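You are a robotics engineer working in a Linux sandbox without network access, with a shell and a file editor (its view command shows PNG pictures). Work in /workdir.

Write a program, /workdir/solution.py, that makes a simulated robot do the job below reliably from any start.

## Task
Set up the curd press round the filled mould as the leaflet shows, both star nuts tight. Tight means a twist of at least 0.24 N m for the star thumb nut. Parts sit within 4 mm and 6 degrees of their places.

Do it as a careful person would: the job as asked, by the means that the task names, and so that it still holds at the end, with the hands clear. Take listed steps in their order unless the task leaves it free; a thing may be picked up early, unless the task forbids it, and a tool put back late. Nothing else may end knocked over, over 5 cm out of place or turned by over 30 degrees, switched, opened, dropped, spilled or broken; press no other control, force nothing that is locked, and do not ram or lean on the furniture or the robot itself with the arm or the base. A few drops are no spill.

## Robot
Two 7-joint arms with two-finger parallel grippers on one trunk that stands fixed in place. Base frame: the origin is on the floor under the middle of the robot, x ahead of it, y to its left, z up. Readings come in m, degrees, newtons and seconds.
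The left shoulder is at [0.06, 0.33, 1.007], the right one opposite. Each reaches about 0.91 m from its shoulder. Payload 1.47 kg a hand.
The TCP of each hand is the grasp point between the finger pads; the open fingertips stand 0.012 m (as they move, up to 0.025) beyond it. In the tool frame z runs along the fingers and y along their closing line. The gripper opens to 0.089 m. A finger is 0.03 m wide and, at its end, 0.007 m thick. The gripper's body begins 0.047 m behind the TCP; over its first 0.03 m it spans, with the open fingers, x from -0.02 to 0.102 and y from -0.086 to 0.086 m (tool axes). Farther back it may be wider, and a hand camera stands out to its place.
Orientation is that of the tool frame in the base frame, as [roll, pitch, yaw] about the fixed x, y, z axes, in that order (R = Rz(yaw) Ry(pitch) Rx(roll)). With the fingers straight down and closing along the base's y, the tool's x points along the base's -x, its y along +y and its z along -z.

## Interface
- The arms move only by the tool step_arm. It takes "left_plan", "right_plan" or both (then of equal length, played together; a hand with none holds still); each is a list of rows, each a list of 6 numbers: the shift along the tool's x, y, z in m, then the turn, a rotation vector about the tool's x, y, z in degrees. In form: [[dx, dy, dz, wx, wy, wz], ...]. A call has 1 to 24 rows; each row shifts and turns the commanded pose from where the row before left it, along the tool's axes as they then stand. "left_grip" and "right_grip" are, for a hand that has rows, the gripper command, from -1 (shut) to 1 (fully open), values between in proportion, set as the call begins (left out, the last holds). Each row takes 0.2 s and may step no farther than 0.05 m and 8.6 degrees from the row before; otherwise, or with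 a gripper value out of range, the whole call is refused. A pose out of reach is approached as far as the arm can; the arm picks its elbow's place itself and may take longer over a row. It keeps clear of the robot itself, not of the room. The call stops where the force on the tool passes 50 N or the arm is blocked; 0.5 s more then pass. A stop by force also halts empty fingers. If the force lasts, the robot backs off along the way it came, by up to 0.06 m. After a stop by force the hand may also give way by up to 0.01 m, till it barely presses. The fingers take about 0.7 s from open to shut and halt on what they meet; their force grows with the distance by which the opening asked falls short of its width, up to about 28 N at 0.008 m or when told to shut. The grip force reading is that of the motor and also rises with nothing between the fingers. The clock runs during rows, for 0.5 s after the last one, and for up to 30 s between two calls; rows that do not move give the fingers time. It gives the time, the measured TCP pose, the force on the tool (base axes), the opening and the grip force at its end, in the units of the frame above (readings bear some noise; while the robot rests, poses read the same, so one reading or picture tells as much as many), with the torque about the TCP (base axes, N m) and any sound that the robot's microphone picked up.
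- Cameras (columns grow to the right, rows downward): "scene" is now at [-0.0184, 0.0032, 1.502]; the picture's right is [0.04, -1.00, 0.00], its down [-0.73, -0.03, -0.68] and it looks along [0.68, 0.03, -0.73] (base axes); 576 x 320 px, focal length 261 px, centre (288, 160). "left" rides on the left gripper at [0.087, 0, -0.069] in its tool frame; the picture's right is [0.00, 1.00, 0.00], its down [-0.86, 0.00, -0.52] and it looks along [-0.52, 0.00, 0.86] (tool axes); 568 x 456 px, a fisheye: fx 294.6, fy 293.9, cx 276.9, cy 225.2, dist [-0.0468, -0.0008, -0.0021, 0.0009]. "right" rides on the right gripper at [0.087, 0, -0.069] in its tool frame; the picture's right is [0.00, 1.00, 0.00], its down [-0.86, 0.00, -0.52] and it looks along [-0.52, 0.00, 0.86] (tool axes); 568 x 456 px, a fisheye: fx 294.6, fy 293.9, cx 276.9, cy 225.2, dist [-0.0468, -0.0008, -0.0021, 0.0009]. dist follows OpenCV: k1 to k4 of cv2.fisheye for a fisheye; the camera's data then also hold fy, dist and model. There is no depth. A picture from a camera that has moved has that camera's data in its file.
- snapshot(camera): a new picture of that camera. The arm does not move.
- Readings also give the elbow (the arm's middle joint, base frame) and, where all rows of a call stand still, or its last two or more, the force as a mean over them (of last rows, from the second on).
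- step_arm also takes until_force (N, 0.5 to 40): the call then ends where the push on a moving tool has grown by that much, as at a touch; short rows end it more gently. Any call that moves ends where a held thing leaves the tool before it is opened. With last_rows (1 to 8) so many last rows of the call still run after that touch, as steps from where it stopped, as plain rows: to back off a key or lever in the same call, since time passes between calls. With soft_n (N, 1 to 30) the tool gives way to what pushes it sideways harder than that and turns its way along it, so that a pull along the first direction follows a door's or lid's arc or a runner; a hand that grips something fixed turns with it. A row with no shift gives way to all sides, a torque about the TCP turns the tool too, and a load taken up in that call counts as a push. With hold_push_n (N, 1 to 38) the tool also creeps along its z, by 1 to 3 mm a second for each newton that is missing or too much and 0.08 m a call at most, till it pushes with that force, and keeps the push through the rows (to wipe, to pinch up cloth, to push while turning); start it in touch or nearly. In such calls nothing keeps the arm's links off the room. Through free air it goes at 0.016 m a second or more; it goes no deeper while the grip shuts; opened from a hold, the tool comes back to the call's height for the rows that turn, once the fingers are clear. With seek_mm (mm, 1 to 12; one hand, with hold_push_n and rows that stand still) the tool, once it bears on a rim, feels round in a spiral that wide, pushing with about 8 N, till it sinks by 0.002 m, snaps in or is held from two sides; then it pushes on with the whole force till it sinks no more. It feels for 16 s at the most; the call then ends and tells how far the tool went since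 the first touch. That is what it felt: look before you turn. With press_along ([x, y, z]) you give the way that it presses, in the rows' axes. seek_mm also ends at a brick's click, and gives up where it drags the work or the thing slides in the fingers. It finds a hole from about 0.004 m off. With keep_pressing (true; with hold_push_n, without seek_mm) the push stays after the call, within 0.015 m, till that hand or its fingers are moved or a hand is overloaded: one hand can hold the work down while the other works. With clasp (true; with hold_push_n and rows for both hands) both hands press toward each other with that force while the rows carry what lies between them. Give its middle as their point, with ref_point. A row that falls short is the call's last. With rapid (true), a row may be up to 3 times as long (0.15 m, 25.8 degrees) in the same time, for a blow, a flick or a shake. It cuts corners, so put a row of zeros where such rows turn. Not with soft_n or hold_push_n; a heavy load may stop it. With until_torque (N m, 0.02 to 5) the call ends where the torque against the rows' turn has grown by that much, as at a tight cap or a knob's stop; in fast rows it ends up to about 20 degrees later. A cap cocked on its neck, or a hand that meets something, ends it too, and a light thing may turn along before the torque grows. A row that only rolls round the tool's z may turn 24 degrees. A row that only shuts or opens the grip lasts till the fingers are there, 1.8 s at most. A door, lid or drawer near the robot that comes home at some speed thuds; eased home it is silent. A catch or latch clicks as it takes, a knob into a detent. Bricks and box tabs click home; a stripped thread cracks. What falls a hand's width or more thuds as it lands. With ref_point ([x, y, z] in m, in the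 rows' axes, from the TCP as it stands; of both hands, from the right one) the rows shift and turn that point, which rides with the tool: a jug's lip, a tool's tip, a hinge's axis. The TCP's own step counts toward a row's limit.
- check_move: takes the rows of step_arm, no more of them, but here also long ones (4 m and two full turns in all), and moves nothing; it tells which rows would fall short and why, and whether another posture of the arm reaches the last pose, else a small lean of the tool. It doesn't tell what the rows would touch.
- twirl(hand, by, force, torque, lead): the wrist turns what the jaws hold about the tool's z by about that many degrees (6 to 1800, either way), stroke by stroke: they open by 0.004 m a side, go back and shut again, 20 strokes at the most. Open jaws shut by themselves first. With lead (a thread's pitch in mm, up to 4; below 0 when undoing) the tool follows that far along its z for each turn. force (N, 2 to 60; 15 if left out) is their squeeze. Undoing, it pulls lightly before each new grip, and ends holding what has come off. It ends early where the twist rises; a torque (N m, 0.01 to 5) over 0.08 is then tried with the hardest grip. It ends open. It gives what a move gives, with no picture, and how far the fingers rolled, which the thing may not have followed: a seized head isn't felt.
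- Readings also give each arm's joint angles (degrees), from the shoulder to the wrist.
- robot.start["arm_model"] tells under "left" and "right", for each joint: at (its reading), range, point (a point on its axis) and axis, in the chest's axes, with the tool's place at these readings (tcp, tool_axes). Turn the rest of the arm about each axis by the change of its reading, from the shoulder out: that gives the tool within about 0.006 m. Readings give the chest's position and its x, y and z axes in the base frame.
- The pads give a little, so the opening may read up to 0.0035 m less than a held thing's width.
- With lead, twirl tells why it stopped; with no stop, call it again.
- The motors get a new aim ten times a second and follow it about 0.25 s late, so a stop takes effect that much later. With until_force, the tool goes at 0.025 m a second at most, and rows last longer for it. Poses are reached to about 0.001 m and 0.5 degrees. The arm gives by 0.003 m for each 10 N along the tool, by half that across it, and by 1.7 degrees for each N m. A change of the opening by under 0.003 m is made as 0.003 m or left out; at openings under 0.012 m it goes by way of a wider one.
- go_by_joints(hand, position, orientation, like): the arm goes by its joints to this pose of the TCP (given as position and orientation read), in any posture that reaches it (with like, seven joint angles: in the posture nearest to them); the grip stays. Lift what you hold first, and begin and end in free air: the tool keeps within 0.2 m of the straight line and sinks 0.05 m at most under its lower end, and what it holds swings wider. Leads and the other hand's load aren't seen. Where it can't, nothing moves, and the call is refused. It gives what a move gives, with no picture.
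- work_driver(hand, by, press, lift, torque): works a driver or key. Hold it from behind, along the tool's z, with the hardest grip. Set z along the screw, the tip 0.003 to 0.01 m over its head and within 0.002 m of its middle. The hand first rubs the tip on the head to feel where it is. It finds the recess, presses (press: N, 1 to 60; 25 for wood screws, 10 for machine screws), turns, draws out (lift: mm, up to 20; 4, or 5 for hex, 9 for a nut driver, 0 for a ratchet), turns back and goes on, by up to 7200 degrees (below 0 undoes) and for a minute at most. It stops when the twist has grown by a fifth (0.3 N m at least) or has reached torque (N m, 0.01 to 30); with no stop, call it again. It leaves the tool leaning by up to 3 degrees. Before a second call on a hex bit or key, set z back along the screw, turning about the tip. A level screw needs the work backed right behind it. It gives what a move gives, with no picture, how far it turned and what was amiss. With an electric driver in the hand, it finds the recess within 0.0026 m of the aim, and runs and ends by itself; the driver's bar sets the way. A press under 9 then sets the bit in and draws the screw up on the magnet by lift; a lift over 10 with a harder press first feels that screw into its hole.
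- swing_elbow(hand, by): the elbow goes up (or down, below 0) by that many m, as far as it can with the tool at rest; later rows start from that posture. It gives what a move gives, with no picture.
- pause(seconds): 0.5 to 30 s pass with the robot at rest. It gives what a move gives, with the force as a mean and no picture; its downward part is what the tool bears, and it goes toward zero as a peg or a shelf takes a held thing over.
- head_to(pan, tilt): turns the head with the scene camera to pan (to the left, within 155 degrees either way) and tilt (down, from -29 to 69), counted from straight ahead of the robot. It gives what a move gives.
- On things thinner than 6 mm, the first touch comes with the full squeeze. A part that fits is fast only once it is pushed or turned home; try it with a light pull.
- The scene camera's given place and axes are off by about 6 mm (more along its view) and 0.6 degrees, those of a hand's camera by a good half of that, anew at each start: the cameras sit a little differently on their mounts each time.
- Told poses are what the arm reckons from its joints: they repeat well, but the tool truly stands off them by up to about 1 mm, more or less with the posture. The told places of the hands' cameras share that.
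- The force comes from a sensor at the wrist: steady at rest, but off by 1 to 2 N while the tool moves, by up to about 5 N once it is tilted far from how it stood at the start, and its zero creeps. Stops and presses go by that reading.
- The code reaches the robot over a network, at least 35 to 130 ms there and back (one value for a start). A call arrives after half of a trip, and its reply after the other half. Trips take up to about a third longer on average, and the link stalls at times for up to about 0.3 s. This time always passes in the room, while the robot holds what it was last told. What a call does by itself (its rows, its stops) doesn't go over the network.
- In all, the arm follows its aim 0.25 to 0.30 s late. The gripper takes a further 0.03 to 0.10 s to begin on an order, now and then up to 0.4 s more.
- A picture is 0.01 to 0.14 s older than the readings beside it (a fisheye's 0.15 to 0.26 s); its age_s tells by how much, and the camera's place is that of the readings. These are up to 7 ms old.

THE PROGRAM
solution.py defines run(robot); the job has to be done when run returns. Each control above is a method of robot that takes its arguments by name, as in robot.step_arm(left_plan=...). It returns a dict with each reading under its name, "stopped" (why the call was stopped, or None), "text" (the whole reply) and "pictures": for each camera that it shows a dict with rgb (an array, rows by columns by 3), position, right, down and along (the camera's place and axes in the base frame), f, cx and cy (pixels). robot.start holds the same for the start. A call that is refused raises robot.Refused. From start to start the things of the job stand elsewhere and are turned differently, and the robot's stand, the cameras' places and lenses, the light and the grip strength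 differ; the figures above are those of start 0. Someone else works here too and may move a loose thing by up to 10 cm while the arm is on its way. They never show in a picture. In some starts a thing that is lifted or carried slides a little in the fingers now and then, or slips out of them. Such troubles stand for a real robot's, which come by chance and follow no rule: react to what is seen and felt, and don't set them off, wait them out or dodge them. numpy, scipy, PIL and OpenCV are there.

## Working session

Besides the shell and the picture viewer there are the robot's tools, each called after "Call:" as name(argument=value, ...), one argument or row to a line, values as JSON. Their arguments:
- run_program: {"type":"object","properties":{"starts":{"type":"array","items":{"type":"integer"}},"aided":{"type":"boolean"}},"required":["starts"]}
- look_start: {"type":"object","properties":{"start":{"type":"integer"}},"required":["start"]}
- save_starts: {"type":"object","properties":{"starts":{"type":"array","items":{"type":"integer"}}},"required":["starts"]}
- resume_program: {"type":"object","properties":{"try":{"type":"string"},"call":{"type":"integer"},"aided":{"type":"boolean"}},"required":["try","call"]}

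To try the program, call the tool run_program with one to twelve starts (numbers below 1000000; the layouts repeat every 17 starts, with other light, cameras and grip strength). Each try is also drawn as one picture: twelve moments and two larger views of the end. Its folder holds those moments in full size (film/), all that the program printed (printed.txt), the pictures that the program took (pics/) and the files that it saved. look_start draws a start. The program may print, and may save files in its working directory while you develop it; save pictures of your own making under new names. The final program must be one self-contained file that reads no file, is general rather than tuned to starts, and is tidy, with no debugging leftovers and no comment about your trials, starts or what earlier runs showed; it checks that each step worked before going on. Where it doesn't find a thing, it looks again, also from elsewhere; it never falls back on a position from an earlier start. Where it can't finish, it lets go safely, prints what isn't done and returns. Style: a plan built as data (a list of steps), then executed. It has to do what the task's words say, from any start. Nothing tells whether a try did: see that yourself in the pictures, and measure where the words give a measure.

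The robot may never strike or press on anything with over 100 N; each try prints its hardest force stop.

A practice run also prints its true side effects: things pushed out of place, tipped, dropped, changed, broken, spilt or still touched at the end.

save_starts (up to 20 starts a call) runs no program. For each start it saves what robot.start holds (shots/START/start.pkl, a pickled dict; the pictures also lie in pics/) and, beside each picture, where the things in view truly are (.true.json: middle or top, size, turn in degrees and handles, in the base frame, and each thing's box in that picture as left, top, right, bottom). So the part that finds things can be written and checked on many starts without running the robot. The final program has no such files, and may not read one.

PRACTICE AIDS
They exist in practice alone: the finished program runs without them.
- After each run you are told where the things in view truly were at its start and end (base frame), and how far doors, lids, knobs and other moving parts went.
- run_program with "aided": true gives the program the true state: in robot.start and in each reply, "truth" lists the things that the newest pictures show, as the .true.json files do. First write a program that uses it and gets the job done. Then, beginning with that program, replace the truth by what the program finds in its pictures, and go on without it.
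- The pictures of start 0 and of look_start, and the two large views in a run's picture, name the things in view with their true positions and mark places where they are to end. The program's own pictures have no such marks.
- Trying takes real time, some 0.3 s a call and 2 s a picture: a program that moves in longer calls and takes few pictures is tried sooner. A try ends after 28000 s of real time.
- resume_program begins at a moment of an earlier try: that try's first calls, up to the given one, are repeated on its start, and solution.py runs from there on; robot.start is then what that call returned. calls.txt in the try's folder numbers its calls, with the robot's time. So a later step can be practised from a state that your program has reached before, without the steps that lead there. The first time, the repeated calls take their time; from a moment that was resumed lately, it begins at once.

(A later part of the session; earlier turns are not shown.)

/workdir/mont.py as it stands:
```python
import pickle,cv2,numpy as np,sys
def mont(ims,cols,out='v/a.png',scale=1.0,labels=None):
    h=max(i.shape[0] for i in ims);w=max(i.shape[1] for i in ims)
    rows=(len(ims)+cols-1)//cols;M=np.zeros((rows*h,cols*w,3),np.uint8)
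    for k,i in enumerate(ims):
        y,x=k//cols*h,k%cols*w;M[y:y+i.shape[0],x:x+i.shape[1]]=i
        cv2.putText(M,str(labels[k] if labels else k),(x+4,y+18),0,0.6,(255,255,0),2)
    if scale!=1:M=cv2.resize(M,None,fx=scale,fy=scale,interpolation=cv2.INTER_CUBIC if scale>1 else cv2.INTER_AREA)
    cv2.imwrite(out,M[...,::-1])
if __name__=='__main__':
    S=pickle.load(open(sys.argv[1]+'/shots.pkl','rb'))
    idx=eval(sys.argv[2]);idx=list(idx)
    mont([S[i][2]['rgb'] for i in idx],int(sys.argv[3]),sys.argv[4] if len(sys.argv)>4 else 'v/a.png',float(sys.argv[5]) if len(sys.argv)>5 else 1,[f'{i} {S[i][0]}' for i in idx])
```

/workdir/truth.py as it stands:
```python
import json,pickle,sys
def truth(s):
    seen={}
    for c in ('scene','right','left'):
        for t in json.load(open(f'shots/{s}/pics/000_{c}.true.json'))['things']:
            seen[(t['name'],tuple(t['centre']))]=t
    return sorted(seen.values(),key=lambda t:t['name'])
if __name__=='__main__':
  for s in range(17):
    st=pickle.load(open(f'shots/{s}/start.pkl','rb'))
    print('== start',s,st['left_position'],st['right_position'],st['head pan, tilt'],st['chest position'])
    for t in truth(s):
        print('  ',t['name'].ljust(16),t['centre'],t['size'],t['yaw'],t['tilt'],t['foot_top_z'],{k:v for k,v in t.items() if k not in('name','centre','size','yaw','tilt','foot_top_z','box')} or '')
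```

View /workdir/v/a.png

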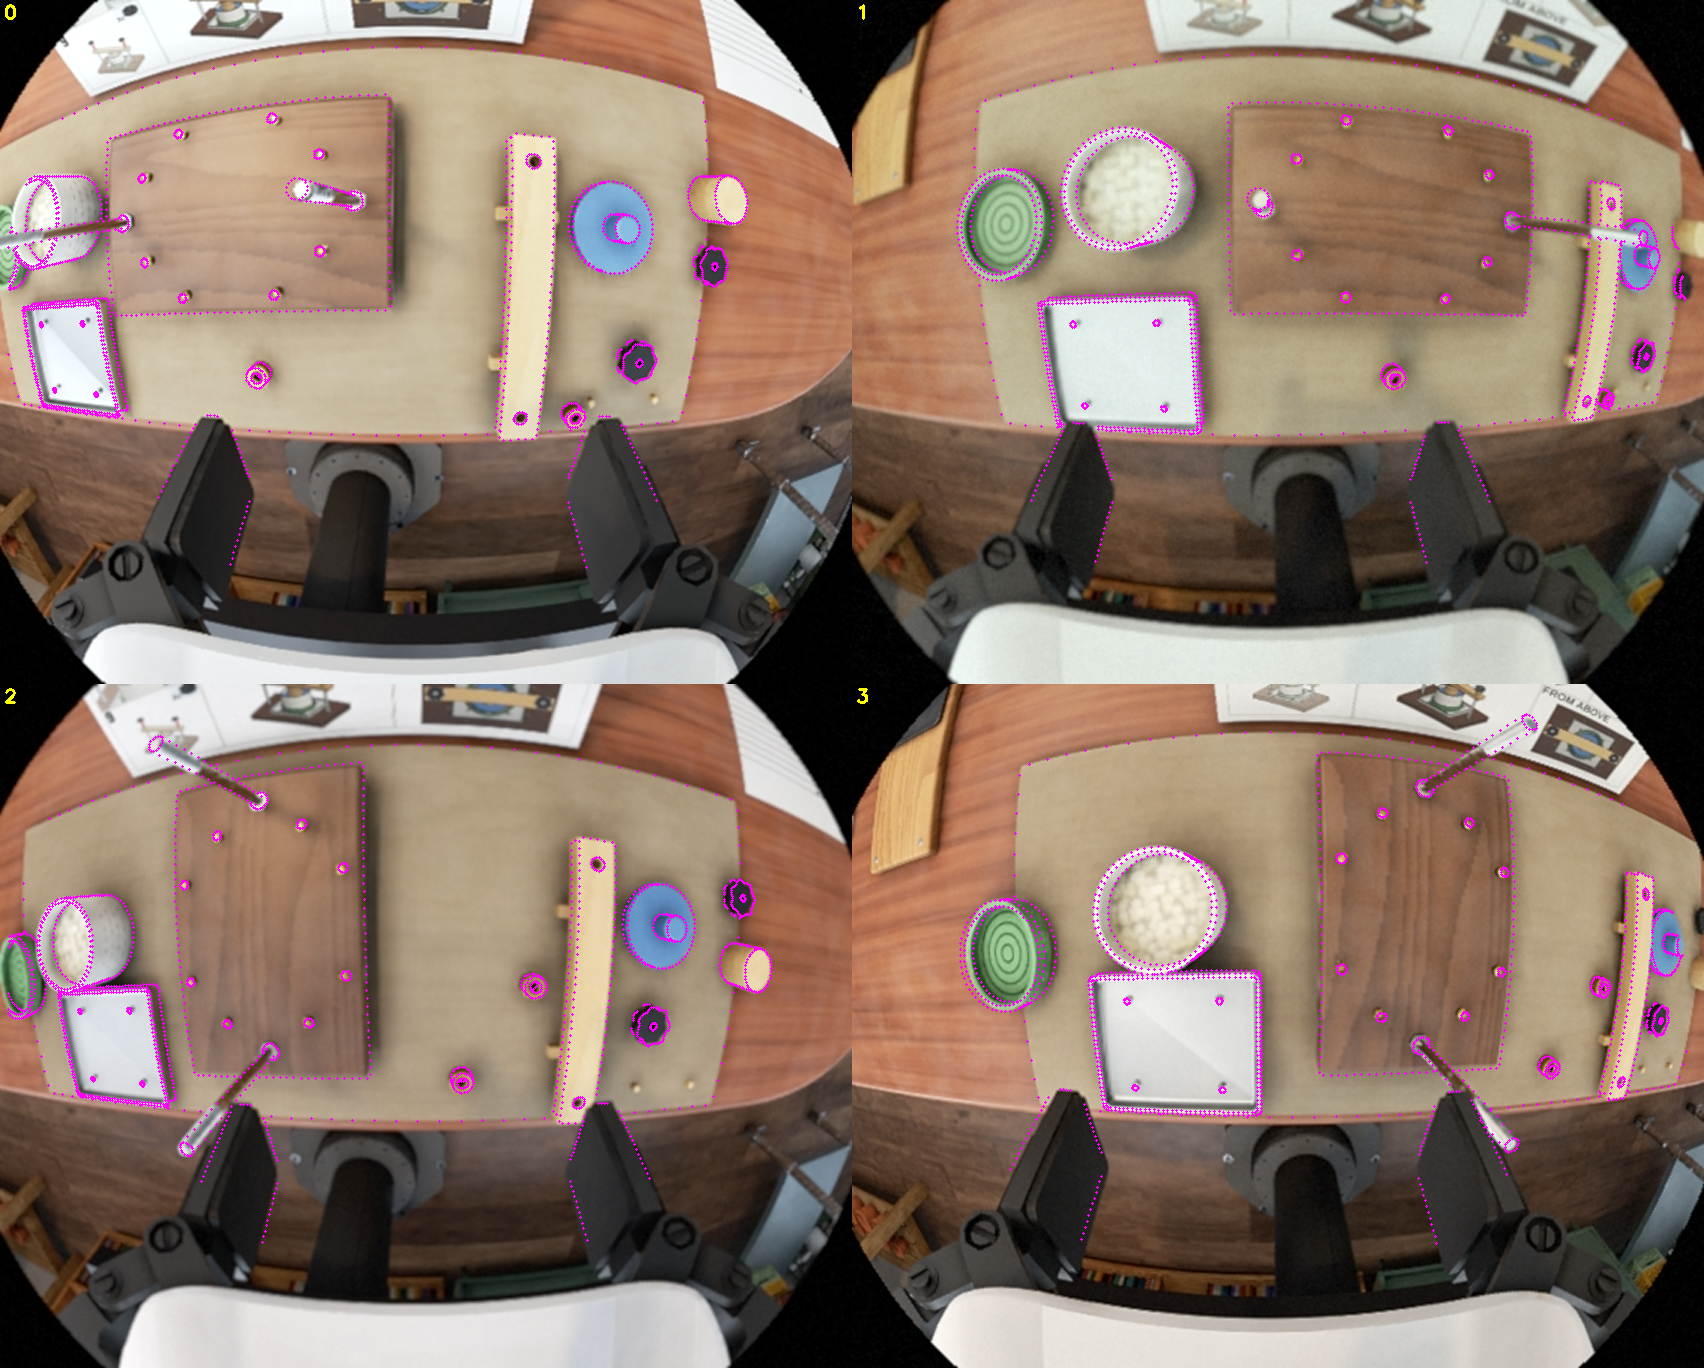

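```bash
cd /workdir && ls && cat src/a_geometry.py src/b_shapes.py
```

```text
cam0.py
dev.py
kin.py
lib0.py
lib1.py
mont.py
pics
runs
shots
solution.py
src
start0
t.py
t2.py
truth.py
v
"""Sets up the curd press round the filled mould and tightens both star nuts.

The parts are found by fitting their outlines to the hand cameras' pictures. For each part a grasp
is sought that reaches, and keeps clear of everything, both where it lies and where it goes.
Lengths are in m and angles in degrees; a pose is a 4 x 4 matrix in the base frame.
"""
import itertools
from dataclasses import dataclass

import cv2
import numpy as np
from scipy.spatial.transform import Rotation

# ---------------------------------------------------------------- geometry

UP = np.array([0.0, 0.0, 1.0])
norm = np.linalg.norm


class Trouble(Exception):
    """A move or a look did not work out; the step may be tried again."""


def turn(vector):
    return Rotation.from_rotvec(np.array(vector, float), degrees=True).as_matrix()


def turn_of(matrix):
    return Rotation.from_matrix(matrix[..., :3, :3]).as_rotvec(degrees=True)


def wrap(angle):
    return (angle + 180) % 360 - 180


def toward(angle):
    angle = np.radians(angle)
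    return np.stack([np.cos(angle), np.sin(angle), 0 * angle], -1)


def bearing(vector):
    return np.degrees(np.arctan2(vector[..., 1], vector[..., 0]))


def angle_between(a, b):
    return np.degrees(np.arctan2(norm(np.cross(a, b), axis=-1), (a * b).sum(-1)))


def pose(position=(0, 0, 0), axes=np.eye(3)):
    position = np.asarray(position, float)
    result = np.zeros(np.broadcast_shapes(position.shape[:-1], axes.shape[:-2]) + (4, 4))
    result[..., :3, :3], result[..., :3, 3], result[..., 3, 3] = axes, position, 1
    return result


def upright(position, yaw=0.0):
    return pose(position, turn(np.multiply.outer(yaw, UP)))


def shifted(frame, shift):
    return pose(frame[..., :3, 3] + shift, frame[..., :3, :3])


def turned(frame, vector, pivot):
    axes = turn(vector)
    return pose(pivot - axes @ pivot, axes) @ frame


def inverse(frame):
    return np.linalg.inv(frame)


def carry(frame, points):
    """Points given in a frame, in the axes that the frame is given in."""
    points = np.asarray(points, float)
    if points.ndim == 1:
        return frame[..., :3, :3] @ points + frame[..., :3, 3]
    return points @ np.swapaxes(frame[..., :3, :3], -1, -2) + frame[..., None, :3, 3]


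def hand_axes(heading, lean):
    """Tool axes with the camera's side toward heading and the fingers swung from straight down by lean."""
    return turn(np.cross(lean, UP)) @ turn(np.multiply.outer(heading + 180, UP)) @ np.diag([-1.0, 1.0, -1.0])


def tilted(heading, tilt=0.0):
    """Tool axes with the fingers tilted about their closing line, toward the camera's side."""
    return hand_axes(heading, tilt * toward(heading))


def heading_and_lean(frame):
    fingers = frame[..., :3, 2]
    lean = angle_between(fingers, -UP)[..., None] * toward(bearing(fingers))
    return bearing((turn(np.cross(UP, lean)) @ frame[..., :3, :1])[..., 0]), lean


# ---------------------------------------------------------------- shapes

TABLE_TOP = 0.75
BOARD_TOP = 0.761
ROD_OFFSET, ROD_TOP = 0.1, 0.186
FULL_OPENING = 0.089


@dataclass(frozen=True)
class Prism:
    """An upright prism with a rounded rectangle as its section, hollow if it has a wall.

    The letters of edges name those that show in pictures: T and B the outer top and bottom,
    t and b the inner top and bottom, S the sides.
    """
    half_x: float
    half_y: float
    bottom: float
    top: float
    edges: str = "TBS"
    corner: float = 0.0
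    wall: float = 1.0
    at: tuple = (0.0, 0.0)
    lobes: float = 0.0
    solid: bool = True

    def outline(self, inset, height):
        """Points round the section at a height, and their tangents."""
        corner = max(self.corner - inset, 0)
        half = np.array([self.half_x - inset, self.half_y - inset, 0])
        points, tangents = [], []
        for side in range(4):
            out, along = toward(90 * side), toward(90 * side + 90)
            straight = abs(half @ along) - corner
            count = int(round(2 * straight / max(0.004, half.max() / 20)))
            steps = straight * (2 * np.arange(count) + 1 - count) / max(count, 1)
            points.append(out * abs(half @ out) + np.outer(steps, along))
            tangents.append(np.tile(along, (count, 1)))
            count = 14 if self.lobes else int(np.ceil(min(14, 2 + corner / 0.0028))) * (corner > 0)
            angles = 90 * (side + (np.arange(count) + 0.5) / max(count, 1))
            wave = np.radians(7 * angles)[:, None]
            radius = corner + self.lobes * (np.cos(wave) - 1)
            tangent = radius * toward(angles + 90) - 7 * self.lobes * np.sin(wave) * toward(angles)
            points.append((half - corner) * (out + along) + radius * toward(angles))
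            tangents.append(tangent / norm(tangent, axis=1, keepdims=True))
        return np.vstack(points) + [*self.at, height], np.vstack(tangents)


def disc(radius, bottom, top, edges="TBS", **more):
    return Prism(radius, radius, bottom, top, edges, corner=radius, **more)


def mirrored(x, y):
    return sorted({(i * x, j * y) for i in (-1, 1) for j in (-1, 1)})


class Shape:
    """Prisms in a part's own frame, whose origin is in the middle of its underside."""

    def __init__(self, *prisms, period=0.0):
        self.prisms, self.period = prisms, period
        self.height = max(prism.top for prism in prisms)
        outlines = [prism.outline(prism.wall if edge in "tb" else 0, prism.top if edge in "Tt" else prism.bottom)
                    for prism in prisms for edge in prism.edges if edge != "S"]
        self.points, self.tangents = (np.vstack(column) for column in zip(*outlines))
        self.radius = norm(self.points[:, :2], axis=1).max()
        solids = np.array([[*p.at, p.half_x, p.half_y, p.corner, p.wall, p.bottom, p.top] for p in prisms if p.solid])
        self.at, self.half = solids[:, :2], solids[:, 2:4]
        self.corner, self.wall, self.bottom, self.top = solids[:, 4:].T

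    def section(self, offset):
        """Signed distance from the outside of each prism's section."""
        x = np.abs(offset[..., 0]) - self.half[:, 0] + self.corner
        y = np.abs(offset[..., 1]) - self.half[:, 1] + self.corner
        return np.hypot(np.maximum(x, 0), np.maximum(y, 0)) + np.minimum(np.maximum(x, y), 0) - self.corner

    def distance(self, points):
        across = self.section(points[..., None, :2] - self.at)
        across = np.maximum(across, -across - self.wall)
        along = np.maximum(self.bottom - points[..., 2:], points[..., 2:] - self.top)
        outside = np.hypot(np.maximum(across, 0), np.maximum(along, 0))
        return (outside + np.minimum(np.maximum(across, along), 0)).min(-1)

    def hides(self, points, eye, slack=0.0003):
        """Which points have some of this shape between them and the eye."""
        ray = eye - points
        rise = np.where(np.abs(ray[:, 2:]) < 1e-9, 1e-9, ray[:, 2:])
        low, high = (self.bottom + slack - points[:, 2:]) / rise, (self.top - slack - points[:, 2:]) / rise
        first, last = np.maximum(np.minimum(low, high), 0), np.minimum(np.maximum(low, high), 1)
        offset, run = points[:, None, :2] - self.at, ray[:, None, :2]
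        nearest = -(offset * run / self.half ** 2).sum(-1) / ((run / self.half) ** 2).sum(-1).clip(1e-12)
        a, b, c = (self.section(offset + run * t[..., None]) for t in (first, last, np.clip(nearest, first, last)))
        enters, meets_wall = np.minimum(np.minimum(a, b), c) < -slack, np.maximum(a, b) > slack - self.wall
        return ((first < last) & enters & meets_wall).any(1)

    def edges(self, eye):
        """All edge points and tangents, with the sides of round prisms as seen from the eye."""
        points, tangents = [self.points], [self.tangents]
        for prism in self.prisms:
            offset = eye - [*prism.at, eye[2]]
            if "S" in prism.edges and prism.corner == prism.half_x and norm(offset) > 1.2 * prism.corner:
                angles = bearing(offset) + np.degrees(np.arccos(prism.corner / norm(offset))) * np.array([-1, 1])
                heights = np.linspace(prism.bottom, prism.top, int(min(20, 3 + (prism.top - prism.bottom) / 0.003)))[1:-1]
                side = prism.corner * toward(angles)[:, None] + [*prism.at, 0] + np.outer(heights, UP)
                points.append(side.reshape(-1, 3))
                tangents.append(np.tile(UP, (2 * len(heights), 1)))
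        return np.vstack(points), np.vstack(tangents)


SHAPES = {
    "board": Shape(Prism(0.165, 0.395, 0, 0.011, "T"),
                   *[Prism(0.004, 0.024, 0.011, 0.023, "", at=(x, -0.208)) for x in (-0.095, 0.025)],
                   *[disc(0.0035, 0.011, 0.021, "", at=(-0.135, y)) for y in (-0.28, -0.35)], period=180),
    "base": Shape(Prism(0.125, 0.08, 0, 0.028, "T"),
                  *[disc(0.004, 0.028, ROD_TOP, "TS", at=at) for at in mirrored(ROD_OFFSET, 0)],
                  *[disc(0.007, 0.028, 0.034, "T", at=at) for at in mirrored(ROD_OFFSET, 0)],
                  *[disc(0.0035, 0.028, 0.036, "T", at=at) for at in mirrored(0.076, 0.035) + mirrored(0.04, 0.066)],
                  period=180),
    "tray": Shape(Prism(0.07, 0.06, 0, 0.016, "TBt", corner=0.005, wall=0.003), Prism(0.067, 0.057, 0, 0.004, ""),
                  *[disc(0.0025, 0.004, 0.013, "T", at=at) for at in mirrored(0.038, 0.038)], period=180),
    "stand": Shape(disc(0.0495, 0, 0.022, "TBtS", wall=0.0055), disc(0.044, 0, 0.0075, "T")),
    "mould": Shape(disc(0.0425, 0, 0.065, "TBtS", wall=0.003), disc(0.0395, 0, 0.0435, "T")),
    "follower": Shape(disc(0.038, 0, 0.01), disc(0.011, 0.01, 0.034)),
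    "block": Shape(disc(0.021, 0, 0.028, "BbS", wall=0.0085), disc(0.021, 0.028, 0.042, "TS")),
    "bar": Shape(Prism(0.12, 0.016, 0, 0.018, "TB"),
                 *[disc(0.0055, 0, 0.018, "T", at=at, solid=False) for at in mirrored(ROD_OFFSET, 0)], period=180),
    "collar": Shape(disc(0.009, 0, 0.014, "TBtbS", wall=0.0043)),
    "nut": Shape(disc(0.009, 0, 0.006, "B"), disc(0.0185, 0.006, 0.018, "TB", lobes=0.0012, solid=False),
                 disc(0.0173, 0.006, 0.018, ""), disc(0.0034, 0, 0.018, "T", solid=False), period=360 / 7),
}


@dataclass(eq=False)
class Part:
    kind: str
    pose: np.ndarray
    seated: bool = False

    @property
    def shape(self):
        return SHAPES[self.kind]

    @property
    def middle(self):
        return carry(self.pose, UP * self.shape.height / 2)

    @property
    def tilt(self):
        return angle_between(self.pose[:3, 2], UP)

    def distance(self, points):
        return self.shape.distance(carry(inverse(self.pose), points))


def finger_reach(opening):
    """How far the fingertips stand beyond the TCP."""
    return np.sqrt(0.0567 ** 2 - ((opening - 0.0165) / 2) ** 2) - 0.0313


def finger_balls(opening):
    """The fingers, their links and the gripper's front as balls (x, y, z, radius) in the tool frame."""
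    half, tip = opening / 2, finger_reach(opening)
    knuckle = np.array([0, 0.043 + 0.37 * opening, -0.043 - 0.2 * opening - 1.8 * opening ** 2, 0.011])
    root = np.array([0, half + 0.008, tip - 0.05, 0.012])
    side = [(x, half + 0.0035, tip - back, 0.0035) for x in np.linspace(-0.0115, 0.0115, 5) for back in (0.0035, 0.009)]
    side += [(x, half + 0.0035, tip - back, 0.0035) for x in (-0.0115, 0.0115) for back in (0.016, 0.023, 0.03, 0.037)]
    side += [(x, half + 0.0065, tip - back, 0.0065) for x in (-0.004, 0.004) for back in (0.016, 0.025, 0.034)]
    side += [root, (root + knuckle) / 2, knuckle, (0, 0.03, -0.07, 0.023)]
    side += [(x, y, -0.057, 0.01) for x in (-0.013, 0.013) for y in (0.008, 0.024, 0.04)]
    return np.vstack([side, np.array(side) * [1, -1, 1, 1]])


BODY_BALLS = np.array([(0, 0, -0.07, 0.023), (0, 0.022, -0.1, 0.03), (0, -0.022, -0.1, 0.03),
                       (0, 0.012, -0.135, 0.037), (0, -0.012, -0.135, 0.037), (0, 0, -0.18, 0.042), (0, 0, -0.24, 0.047),
                       (0.089, 0, -0.083, 0.021), (0.066, 0, -0.104, 0.01), (0.048, 0, -0.116, 0.01),
                       *[(-0.043, y, z, 0.015) for y in (-0.011, 0.011) for z in (-0.093, -0.112)]])
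```

```bash
cd /workdir && cat src/c_vision.py dev.py
```

```text
# ---------------------------------------------------------------- pictures and outline fitting


class View:
    """A hand camera's picture, with the camera's pose put right by the correction of its mount."""

    def __init__(self, picture, tool, opening, mount):
        u, _, v = np.linalg.svd(np.array([picture["right"], picture["down"], picture["along"]], float).T)
        self.told, self.tool, self.opening = pose(picture["position"], u @ v), tool, opening
        self.camera = self.told @ mount
        self.focal = np.array([picture["f"], picture["fy"]])
        self.centre = np.array([picture["cx"], picture["cy"]])
        self.lens = np.r_[picture["dist"][::-1], 1]
        self.image = cv2.GaussianBlur(picture["rgb"].astype(np.float32), (0, 0), 0.7)
        gx, gy = (cv2.Sobel(self.image, -1, i, 1 - i) / 8 for i in (1, 0))
        tensor = np.dstack([(gx * gx - gy * gy).sum(2), 2 * (gx * gy).sum(2)])
        size = norm(tensor, axis=2, keepdims=True) + 1e-6
        self.grain = tensor / size * contrast(np.sqrt(size))

    @property
    def eye(self):
        return self.camera[:3, 3]

    def project(self, points):
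        local = (points - self.eye) @ self.camera[:3, :3]
        off_axis = np.hypot(local[..., 0], local[..., 1]) + 1e-12
        angle = np.arctan2(off_axis, local[..., 2])
        return local[..., :2] * (angle * np.polyval(self.lens, angle ** 2) / off_axis)[..., None] * self.focal + self.centre

    def sample(self, pixels):
        return cv2.remap(self.image, pixels.astype(np.float32), None, cv2.INTER_LINEAR, borderMode=cv2.BORDER_REPLICATE)

    def frames(self, pixels):
        inside = (pixels > 5) & (pixels < np.array(self.image.shape[1::-1]) - 6)
        return inside.all(-1) & (norm(pixels - self.centre, axis=-1) < 0.95 * self.focal[0])

    def sees(self, points, parts):
        """Which points are in the picture and hidden neither by the hand nor by a part."""
        seen = self.frames(self.project(points))
        balls, ray = finger_balls(self.opening), points - self.eye
        centres, length = carry(self.tool, balls[:, :3]) - self.eye, norm(ray, axis=1, keepdims=True)
        along = ray @ centres.T / length
        passes = (centres ** 2).sum(1) - along ** 2 < (balls[:, 3] + 0.0015) ** 2
        seen &= ~(passes & (along < length + 0.002)).any(1)
        for part in parts:
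            back = inverse(part.pose)
            seen &= ~part.shape.hides(carry(back, points), carry(back, self.eye))
        return seen

    def trace(self, points, tangents):
        """Pixels of edge points, the edges' normals there and how the pixels move with the points."""
        pixels = self.project(points)
        flow = (self.project(points[:, None] + 1e-5 * np.eye(3)) - pixels[:, None]) / 1e-5
        along = np.einsum("ni,nij->nj", tangents, flow)
        return pixels, along[:, ::-1] * [1, -1] / norm(along, axis=1, keepdims=True).clip(1e-9), flow

    def outline(self, part, others):
        points, tangents = part.shape.edges(carry(inverse(part.pose), self.eye))
        points, tangents = carry(part.pose, points), tangents @ part.pose[:3, :3].T
        seen = self.sees(points, [part, *in_line(self.eye, part, others)])
        return points[seen], tangents[seen]

    def agreement(self, pixels, normals):
        """How much of an edge with that normal the picture has at each pixel, from -1 to 1."""
        spot = np.clip(np.rint(pixels).astype(int), 0, np.array(self.image.shape[1::-1]) - 1)
        grain = self.grain[spot[..., 1], spot[..., 0]]
        return grain[..., 0] * (normals[:, 0] ** 2 - normals[:, 1] ** 2) + grain[..., 1] * 2 * normals.prod(1)

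    def nearest_edges(self, pixels, normals, reach):
        """Distance along each normal to the likeliest edge within reach, and that edge's weight."""
        steps = np.arange(-2 * reach - 2, 2 * reach + 3) / 2
        line = pixels[:, None] + steps[:, None] * normals[:, None]
        aside = 0.8 * normals[:, None, ::-1] * [1, -1]
        slope = norm(np.gradient(self.sample(line + aside) + self.sample(line - aside), axis=1), axis=2)
        before, here, after = slope[:, :-2], slope[:, 1:-1], slope[:, 2:]
        worth = ((here >= before) & (here > after)) * np.sqrt(here) * np.exp(-(steps[1:-1] / reach) ** 2)
        best = np.arange(len(pixels)), worth.argmax(1)
        fine = (before - after)[best] / np.minimum((before - 2 * here + after)[best], -1e-6) / 4
        return steps[1:-1][best[1]] + fine.clip(-0.5, 0.5), contrast(here[best]) * (worth[best] > 0)


def contrast(slope):
    return slope ** 2 / (slope ** 2 + 6 ** 2)


def in_line(eye, part, others):
    """The parts that may stand between the eye and a part."""
    ray = eye - part.middle
    for other in others:
        offset = other.middle - part.middle
        gap = norm(offset - ray * np.clip(offset @ ray / (ray @ ray), 0, 1))
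        if other is not part and gap < sum(np.hypot(p.shape.radius, p.shape.height / 2) for p in (part, other)):
            yield other


def match(part, views, others=()):
    """How well the part's outline agrees with the pictures, from 0 to 1."""
    scores = [np.zeros(8)]
    for view in views:
        scores.append(view.agreement(*view.trace(*view.outline(part, others))[:2]))
    return np.concatenate(scores).mean()


def sweep(part, views, others, reach, yaws=(0,)):
    """Moves the part to the best of all level shifts within reach and of the given turns."""
    step = min(norm(view.eye - part.middle) / view.focal[0] for view in views) * 1.3
    line = np.arange(-int(reach / step), int(reach / step) + 1) * step
    shifts = np.array([(x, y, 0) for x in line for y in line if np.hypot(x, y) <= reach])
    best = -np.inf, part.pose
    for yaw in yaws:
        trial = Part(part.kind, turned(part.pose, yaw * part.pose[:3, 2], part.middle))
        total, count = np.zeros(len(shifts)), 8
        for view in views:
            points, tangents = view.outline(trial, [other for other in others if other is not part])
            every = 1 + len(points) // 120
            pixels, normals, flow = view.trace(points[::every], tangents[::every])
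            total += view.agreement(pixels + np.tensordot(shifts, flow, (1, 1)), normals).sum(1)
            count += len(pixels)
        if total.max() / count > best[0]:
            best = total.max() / count, shifted(trial.pose, shifts[total.argmax()])
    part.pose = best[1]
    return best[0]


def edge_equations(view, points, tangents, pivot, reach):
    """Weighted linear equations for the shift and the turn about pivot that put the points on edges."""
    pixels, normals, flow = view.trace(points, tangents)
    miss, weight = view.nearest_edges(pixels, normals, reach)
    pull = np.einsum("nij,nj->ni", flow, normals)
    weight = np.sqrt(weight / (1 + (3 * miss / reach) ** 2))
    return np.c_[pull, np.radians(np.cross(points - pivot, pull)), miss] * weight[:, None]


def solve(equations, moved, freedom):
    """The least squares step, given how far the thing has moved already and how far it may."""
    scaled = np.vstack([np.zeros((1, 7)), *equations])
    a, b = scaled[:, :6] * freedom, scaled[:, 6]
    return freedom * np.linalg.solve(a.T @ a + np.eye(6), a.T @ b - moved / np.maximum(freedom, 1e-12))


def fit(part, views, others, freedom, reaches=(4, 3, 3, 2, 2)):
    """Refines the part's pose; freedom holds the likely error of its shift and of its turn."""
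    moved, freedom = np.zeros(6), np.array(freedom)
    for reach in reaches:
        outlines = [(view, *view.outline(part, others)) for view in views]
        step = solve([edge_equations(*outline, part.middle, reach) for outline in outlines if len(outline[1])], moved, freedom)
        part.pose = shifted(turned(part.pose, step[3:], part.middle), step[:3])
        moved += step
    return match(part, views, others)


LEVEL = (0.01, 0.01, 0, 0, 0, 5)
FREE = (0.01, 0.01, 0.004, 10, 10, 10)


def finger_outline(opening):
    """Points and tangents of the open fingers' outline as their own camera sees it."""
    half, tip = opening / 2, finger_reach(opening)
    lines = [((0.015, half + 0.007, tip - 0.006), (0.015, half + 0.007, tip - 0.03), 16),
             ((0.0135, half + 0.003, tip - 0.0008), (0.0135, half + 0.006, tip - 0.0008), 4),
             ((0.009, half, tip - 0.001), (-0.009, half, tip - 0.001), 12),
             ((-0.014, half, tip - 0.006), (-0.014, half, tip - 0.028), 12)]
    points = np.vstack([np.linspace(*line) for line in lines])
    tangents = np.vstack([np.tile(np.subtract(b, a) / norm(np.subtract(b, a)), (n, 1)) for a, b, n in lines])
    return np.vstack([points, points * [1, -1, 1]]), np.vstack([tangents, tangents * [1, -1, 1]])


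def find_mount(views):
    """The correction of a camera's pose that puts the fingers where its pictures show them."""
    points, tangents = finger_outline(views[0].opening)
    seat = inverse(views[0].told) @ views[0].tool
    points, tangents = carry(seat, points), tangents @ seat[:3, :3].T
    brightest = {"rgb": np.max([view.image for view in views], 0), "position": (0, 0, 0), "right": (1, 0, 0),
                 "down": (0, 1, 0), "along": (0, 0, 1), "dist": views[0].lens[-2::-1],
                 **dict(zip(("f", "fy", "cx", "cy"), (*views[0].focal, *views[0].centre)))}
    view = View(brightest, seat, views[0].opening, pose())
    line = np.arange(-0.012, 0.0121, 0.0008)
    shifts = np.array(list(itertools.product(line, repeat=3)))
    normals = view.trace(points, tangents)[1]
    scores = [view.agreement(view.project(points + chunk[:, None]), normals).mean(1) for chunk in np.array_split(shifts, 20)]
    correction, moved = pose(shifts[np.concatenate(scores).argmax()]), np.zeros(6)
    for reach in (4, 3, 3, 2, 2):
        equations = edge_equations(view, carry(correction, points), tangents, np.zeros(3), reach)
        step = solve([equations], moved, np.array([0.01, 0.01, 0.01, 0.1, 0.1, 0.4]))
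        correction, moved = pose(step[:3], turn(step[3:])) @ correction, moved + step
    return inverse(correction), view.agreement(view.project(carry(correction, points)), normals).mean()


import glob,pickle,time,sys
exec(''.join(open(f).read() for f in sorted(glob.glob('/workdir/src/*.py'))))
from mont import mont
from truth import truth
np.set_printoptions(precision=4,suppress=True,linewidth=170)
KIND={'press base':'base','whey tray':'tray','draining stand':'stand','cheese mould':'mould','follower disc':'follower','pressure block':'block','cross bar':'bar','brass collar':'collar','star thumb nut':'nut'}
def tool_of(rd,h): return pose(rd[h+'_position'],Rotation.from_euler('xyz',rd[h+'_orientation'],degrees=True).as_matrix())
def mkview(s,mount=None):
    tag,h,pic,rd=s;v=View(pic,tool_of(rd,h),rd[h+'_opening'],pose() if mount is None else mount);v.h=h;v.tag=tag;v.rgb=pic['rgb'];return v
def load(run): return pickle.load(open(f'/workdir/runs/{run}/shots.pkl','rb'))
def survey(s): return load(f'007_start{s}' if s<9 else f'008_start{s}')
def calibrated(s):
    S=survey(s);M={h:find_mount([mkview(x) for x in S if x[1]==h]) for h in('right','left')}
    return [mkview(x,M[x[1]][0]) for x in S],M
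def true_parts(s):
    out=[]
    for t in truth(s):
        if t['name'] in KIND:
            k=KIND[t['name']];p=Part(k,upright([*t['centre'][:2],0.773 if k=='bar' else 0.761],t['yaw']));p.true=t;out.append(p)
    bar=[p for p in out if p.kind=='bar'][0]
    return [Part('board',upright([bar.pose[0,3]+0.035,bar.pose[1,3]+0.208,0.75]))]+out
def draw(view,parts,others=(),scale=2,crop=None,extra=None,gamma=0.8):
    im=cv2.resize((255*(view.rgb/255.)**gamma).astype('uint8'),None,fx=scale,fy=scale,interpolation=cv2.INTER_CUBIC)
    P=[view.project(view.outline(p,others)[0]) for p in parts]+([view.project(extra)] if extra is not None else [])
    for px in P:
        for u in px: cv2.circle(im,tuple(int(c) for c in (u+0.5)*scale-0.5+0.5),1,(255,0,255),-1)
    if crop:
        c=view.project(parts[0].middle) if crop[0] is None else np.array(crop[0]);r=crop[1]
        im=cv2.getRectSubPix(im,(int(2*r*scale),int(2*r*scale)),tuple(float(int(x)) for x in c*scale))
    return im
```

```bash
cd /workdir && cat lib1.py truth.py mont.py kin.py
```

```text
import numpy as np, pickle
from scipy.spatial.transform import Rotation as Rot
np.set_printoptions(precision=4,suppress=True,linewidth=170)
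SH={'left':np.array([0.06,0.33,1.007]),'right':np.array([0.06,-0.33,1.007])}
DOWN=np.diag([-1.,1,-1])
def turn(v): return Rot.from_rotvec(v,degrees=True).as_matrix()
def wrap(a): return (a+180)%360-180
def unit(a): return np.array([np.cos(np.radians(a)),np.sin(np.radians(a)),0])
def bearing(v): return np.degrees(np.arctan2(v[1],v[0]))
def frame(heading,lean=(0,0)): return turn([lean[1],-lean[0],0])@turn([0,0,heading+180])@DOWN
def ori(heading,tilt=0): return frame(heading,tilt*unit(heading))
def split(R):
    z=R[:,2];lean=np.degrees(np.arccos(np.clip(-z[2],-1,1)))*unit(bearing(z))[:2]
    return bearing(turn([lean[1],-lean[0],0]).T@R[:,0]),lean
def depth(w): return 0.0254-0.0567+np.sqrt(0.0567**2-((w-0.0165)/2)**2)
def stretch(h,p,R):
    w=p-0.2466*R[:,2];d=SH[h]-w;d=d-R[:,2]*(d@R[:,2]);return np.linalg.norm(w+0.076*d/np.linalg.norm(d)-SH[h])
UP=np.array([0,0,1.])
class Hand:
    def __init__(s,robot,side,shots):
        s.r=robot;s.h=side;s.last=robot.start;s.aim=s.pose();s.shots=shots
    def get(s,k): return s.last[s.h+'_'+k]
    def pose(s): return np.array(s.get('position')),Rot.from_euler('xyz',s.get('orientation'),degrees=True).as_matrix()
    def say(s,t): print(t,s.h[0],s.pose()[0],'F',s.get('force'),'T',s.get('wrist_torque'),'w',s.get('opening'),'t',s.last['time'],(s.last['stopped'] or '')[:150])
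    def rows(s,way,step,spin):
        p0,R0=s.aim;out=[]
        for p1,R1 in way:
            p1=np.array(p1,float)
            if stretch(s.h,p1,R1)>0.638: print('FAR',p1,stretch(s.h,p1,R1))
            (h0,l0),(h1,l1)=split(R0),split(R1);a0,a1=bearing(p0-SH[s.h]),bearing(p1-SH[s.h])
            h0,h1=a0+wrap(h0-a0),a1+wrap(h1-a1)
            n=max(1,int(np.ceil(max(np.linalg.norm(p1-p0)/step,(abs(h1-h0)+np.linalg.norm(l1-l0))/spin))));R=R0
            for i in range(1,n+1):
                Q=frame(h0+(h1-h0)*i/n,l0+(l1-l0)*i/n)
                out.append([*map(float,R.T@(p1-p0)/n),*map(float,Rot.from_matrix(R.T@Q).as_rotvec(degrees=True))]);R=Q
            p0,R0=p1,R1
        return out
    def call(s,rows,w=None,**kw):
        a={s.h+'_plan':rows}
        if w is not None: a[s.h+'_grip']=float(np.clip(w/0.089*2-1,-1,1))
        s.last=s.r.step_arm(**a,**kw)
    def go(s,*way,w=None,step=0.04,spin=8,**kw):
        rows=s.rows(way,step,spin)
        while rows:
            s.call(rows[:24],w,**kw);rows=rows[24:]
            if s.last['stopped']: break
        p,R=s.pose();q=np.array(way[-1][0],float)
        s.aim=(q,way[-1][1]) if not s.last['stopped'] and np.linalg.norm(p-q)<0.002 and 'soft_n' not in kw and 'hold_push_n' not in kw else (p,R)
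        if s.last['stopped'] and 'until_force' not in kw: s.say('STOP')
    def settle(s,p,R,tol=0.0004):
        s.go((p,R),step=0.01)
        for i in range(5):
            e=np.array(p)-s.pose()[0]
            if np.linalg.norm(e[:2])<tol: break
            s.go((s.aim[0]+0.7*e,R))
        return e
    def grip(s,w): s.call([[0]*6],w)
    def touch(s,d,f=3,step=0.003,**kw):
        s.go((s.aim[0]-UP*d,s.aim[1]),step=step,until_force=f,**kw);s.say('touch');return s.pose()[0]
    def snap(s,tag=''):
        s.last=s.r.pause(seconds=0.5);pic=s.r.snapshot(camera=s.h)['pictures'][s.h]
        s.shots.append((tag,s.h,pic,{k:v for k,v in s.last.items() if k!='pictures'}));pickle.dump(s.shots,open('shots.pkl','wb'));return pic
    def home(s):
        sg=1 if s.h=='right' else -1;p=np.array([0.42,-sg*0.45,1.08]);q,R=s.pose();s.go(([min(q[0],0.4),q[1],1.1],R));a=bearing(p-SH[s.h])
        s.last=s.r.go_by_joints(hand=s.h,position=list(map(float,p)),orientation=list(map(float,Rot.from_matrix(ori(0)).as_euler('xyz',degrees=True))),like=[float(v) for v in (sg*a,0,0,100,0,80,sg*a)])
        s.aim=s.pose()
    def park(s): s.go(([0.42,SH[s.h][1]/0.33*0.45,1.08],ori(0)))
def T(robot,name): return [t for t in robot.start['truth'] if t['name']==name]
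import json,pickle,sys
def truth(s):
    seen={}
    for c in ('scene','right','left'):
        for t in json.load(open(f'shots/{s}/pics/000_{c}.true.json'))['things']:
            seen[(t['name'],tuple(t['centre']))]=t
    return sorted(seen.values(),key=lambda t:t['name'])
if __name__=='__main__':
  for s in range(17):
    st=pickle.load(open(f'shots/{s}/start.pkl','rb'))
    print('== start',s,st['left_position'],st['right_position'],st['head pan, tilt'],st['chest position'])
    for t in truth(s):
        print('  ',t['name'].ljust(16),t['centre'],t['size'],t['yaw'],t['tilt'],t['foot_top_z'],{k:v for k,v in t.items() if k not in('name','centre','size','yaw','tilt','foot_top_z','box')} or '')
import pickle,cv2,numpy as np,sys
def mont(ims,cols,out='v/a.png',scale=1.0,labels=None):
    h=max(i.shape[0] for i in ims);w=max(i.shape[1] for i in ims)
    rows=(len(ims)+cols-1)//cols;M=np.zeros((rows*h,cols*w,3),np.uint8)
    for k,i in enumerate(ims):
        y,x=k//cols*h,k%cols*w;M[y:y+i.shape[0],x:x+i.shape[1]]=i
        cv2.putText(M,str(labels[k] if labels else k),(x+4,y+18),0,0.6,(255,255,0),2)
    if scale!=1:M=cv2.resize(M,None,fx=scale,fy=scale,interpolation=cv2.INTER_CUBIC if scale>1 else cv2.INTER_AREA)
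    cv2.imwrite(out,M[...,::-1])
if __name__=='__main__':
    S=pickle.load(open(sys.argv[1]+'/shots.pkl','rb'))
    idx=eval(sys.argv[2]);idx=list(idx)
    mont([S[i][2]['rgb'] for i in idx],int(sys.argv[3]),sys.argv[4] if len(sys.argv)>4 else 'v/a.png',float(sys.argv[5]) if len(sys.argv)>5 else 1,[f'{i} {S[i][0]}' for i in idx])
import numpy as np,pickle
from scipy.spatial.transform import Rotation as Rot
from lib0 import *
def fk(m,q,pts=False):
    R=np.eye(3);t=np.zeros(3);P=[];A=[]
    for a0,p,ax,a in zip(m['at'],m['point'],m['axis'],q):
        p=np.array(p);ax=np.array(ax);P.append(R@p+t);A.append(R@ax)
        Q=Rot.from_rotvec(ax/np.linalg.norm(ax)*np.radians(a-a0)).as_matrix()
        t=R@(p-Q@p)+t;R=R@Q
    o=(R@np.array(m['tcp'])+t+[0,0,1.007],R@np.array(m['tool_axes']).T)
    return (*o,np.array(P)+[0,0,1.007],np.array(A)) if pts else o
if __name__=='__main__':
    np.set_printoptions(precision=4,suppress=True)
    for s in range(17):
        st=pickle.load(open(f'shots/{s}/start.pkl','rb'))
        print(s,st['left_joint angles'],st['right_joint angles'],[ (st['pictures'][c]['f'],st['pictures'][c]['cx'],st['pictures'][c]['cy']) for c in('scene','left','right')],st['pictures']['left']['dist'])
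    for h in('left','right'):
        m=st['arm_model'][h]
        p,R,P,A=fk(m,np.zeros(7),True);print(h,p,'\n',R,'\n',np.hstack([P,A]))
        print([ (e,round(np.linalg.norm(fk(m,[0,0,0,e,0,0,0],True)[2][4]-P[0]),4)) for e in (0,10,19,25,30,35,40,50)])
        pic=st['pictures'][h];R=Rot.from_euler('xyz',st[h+'_orientation'],degrees=True).as_matrix()
        print(R.T@(pic['position']-st[h+'_position']),R.T@pic['along'],R.T@pic['right'])
```

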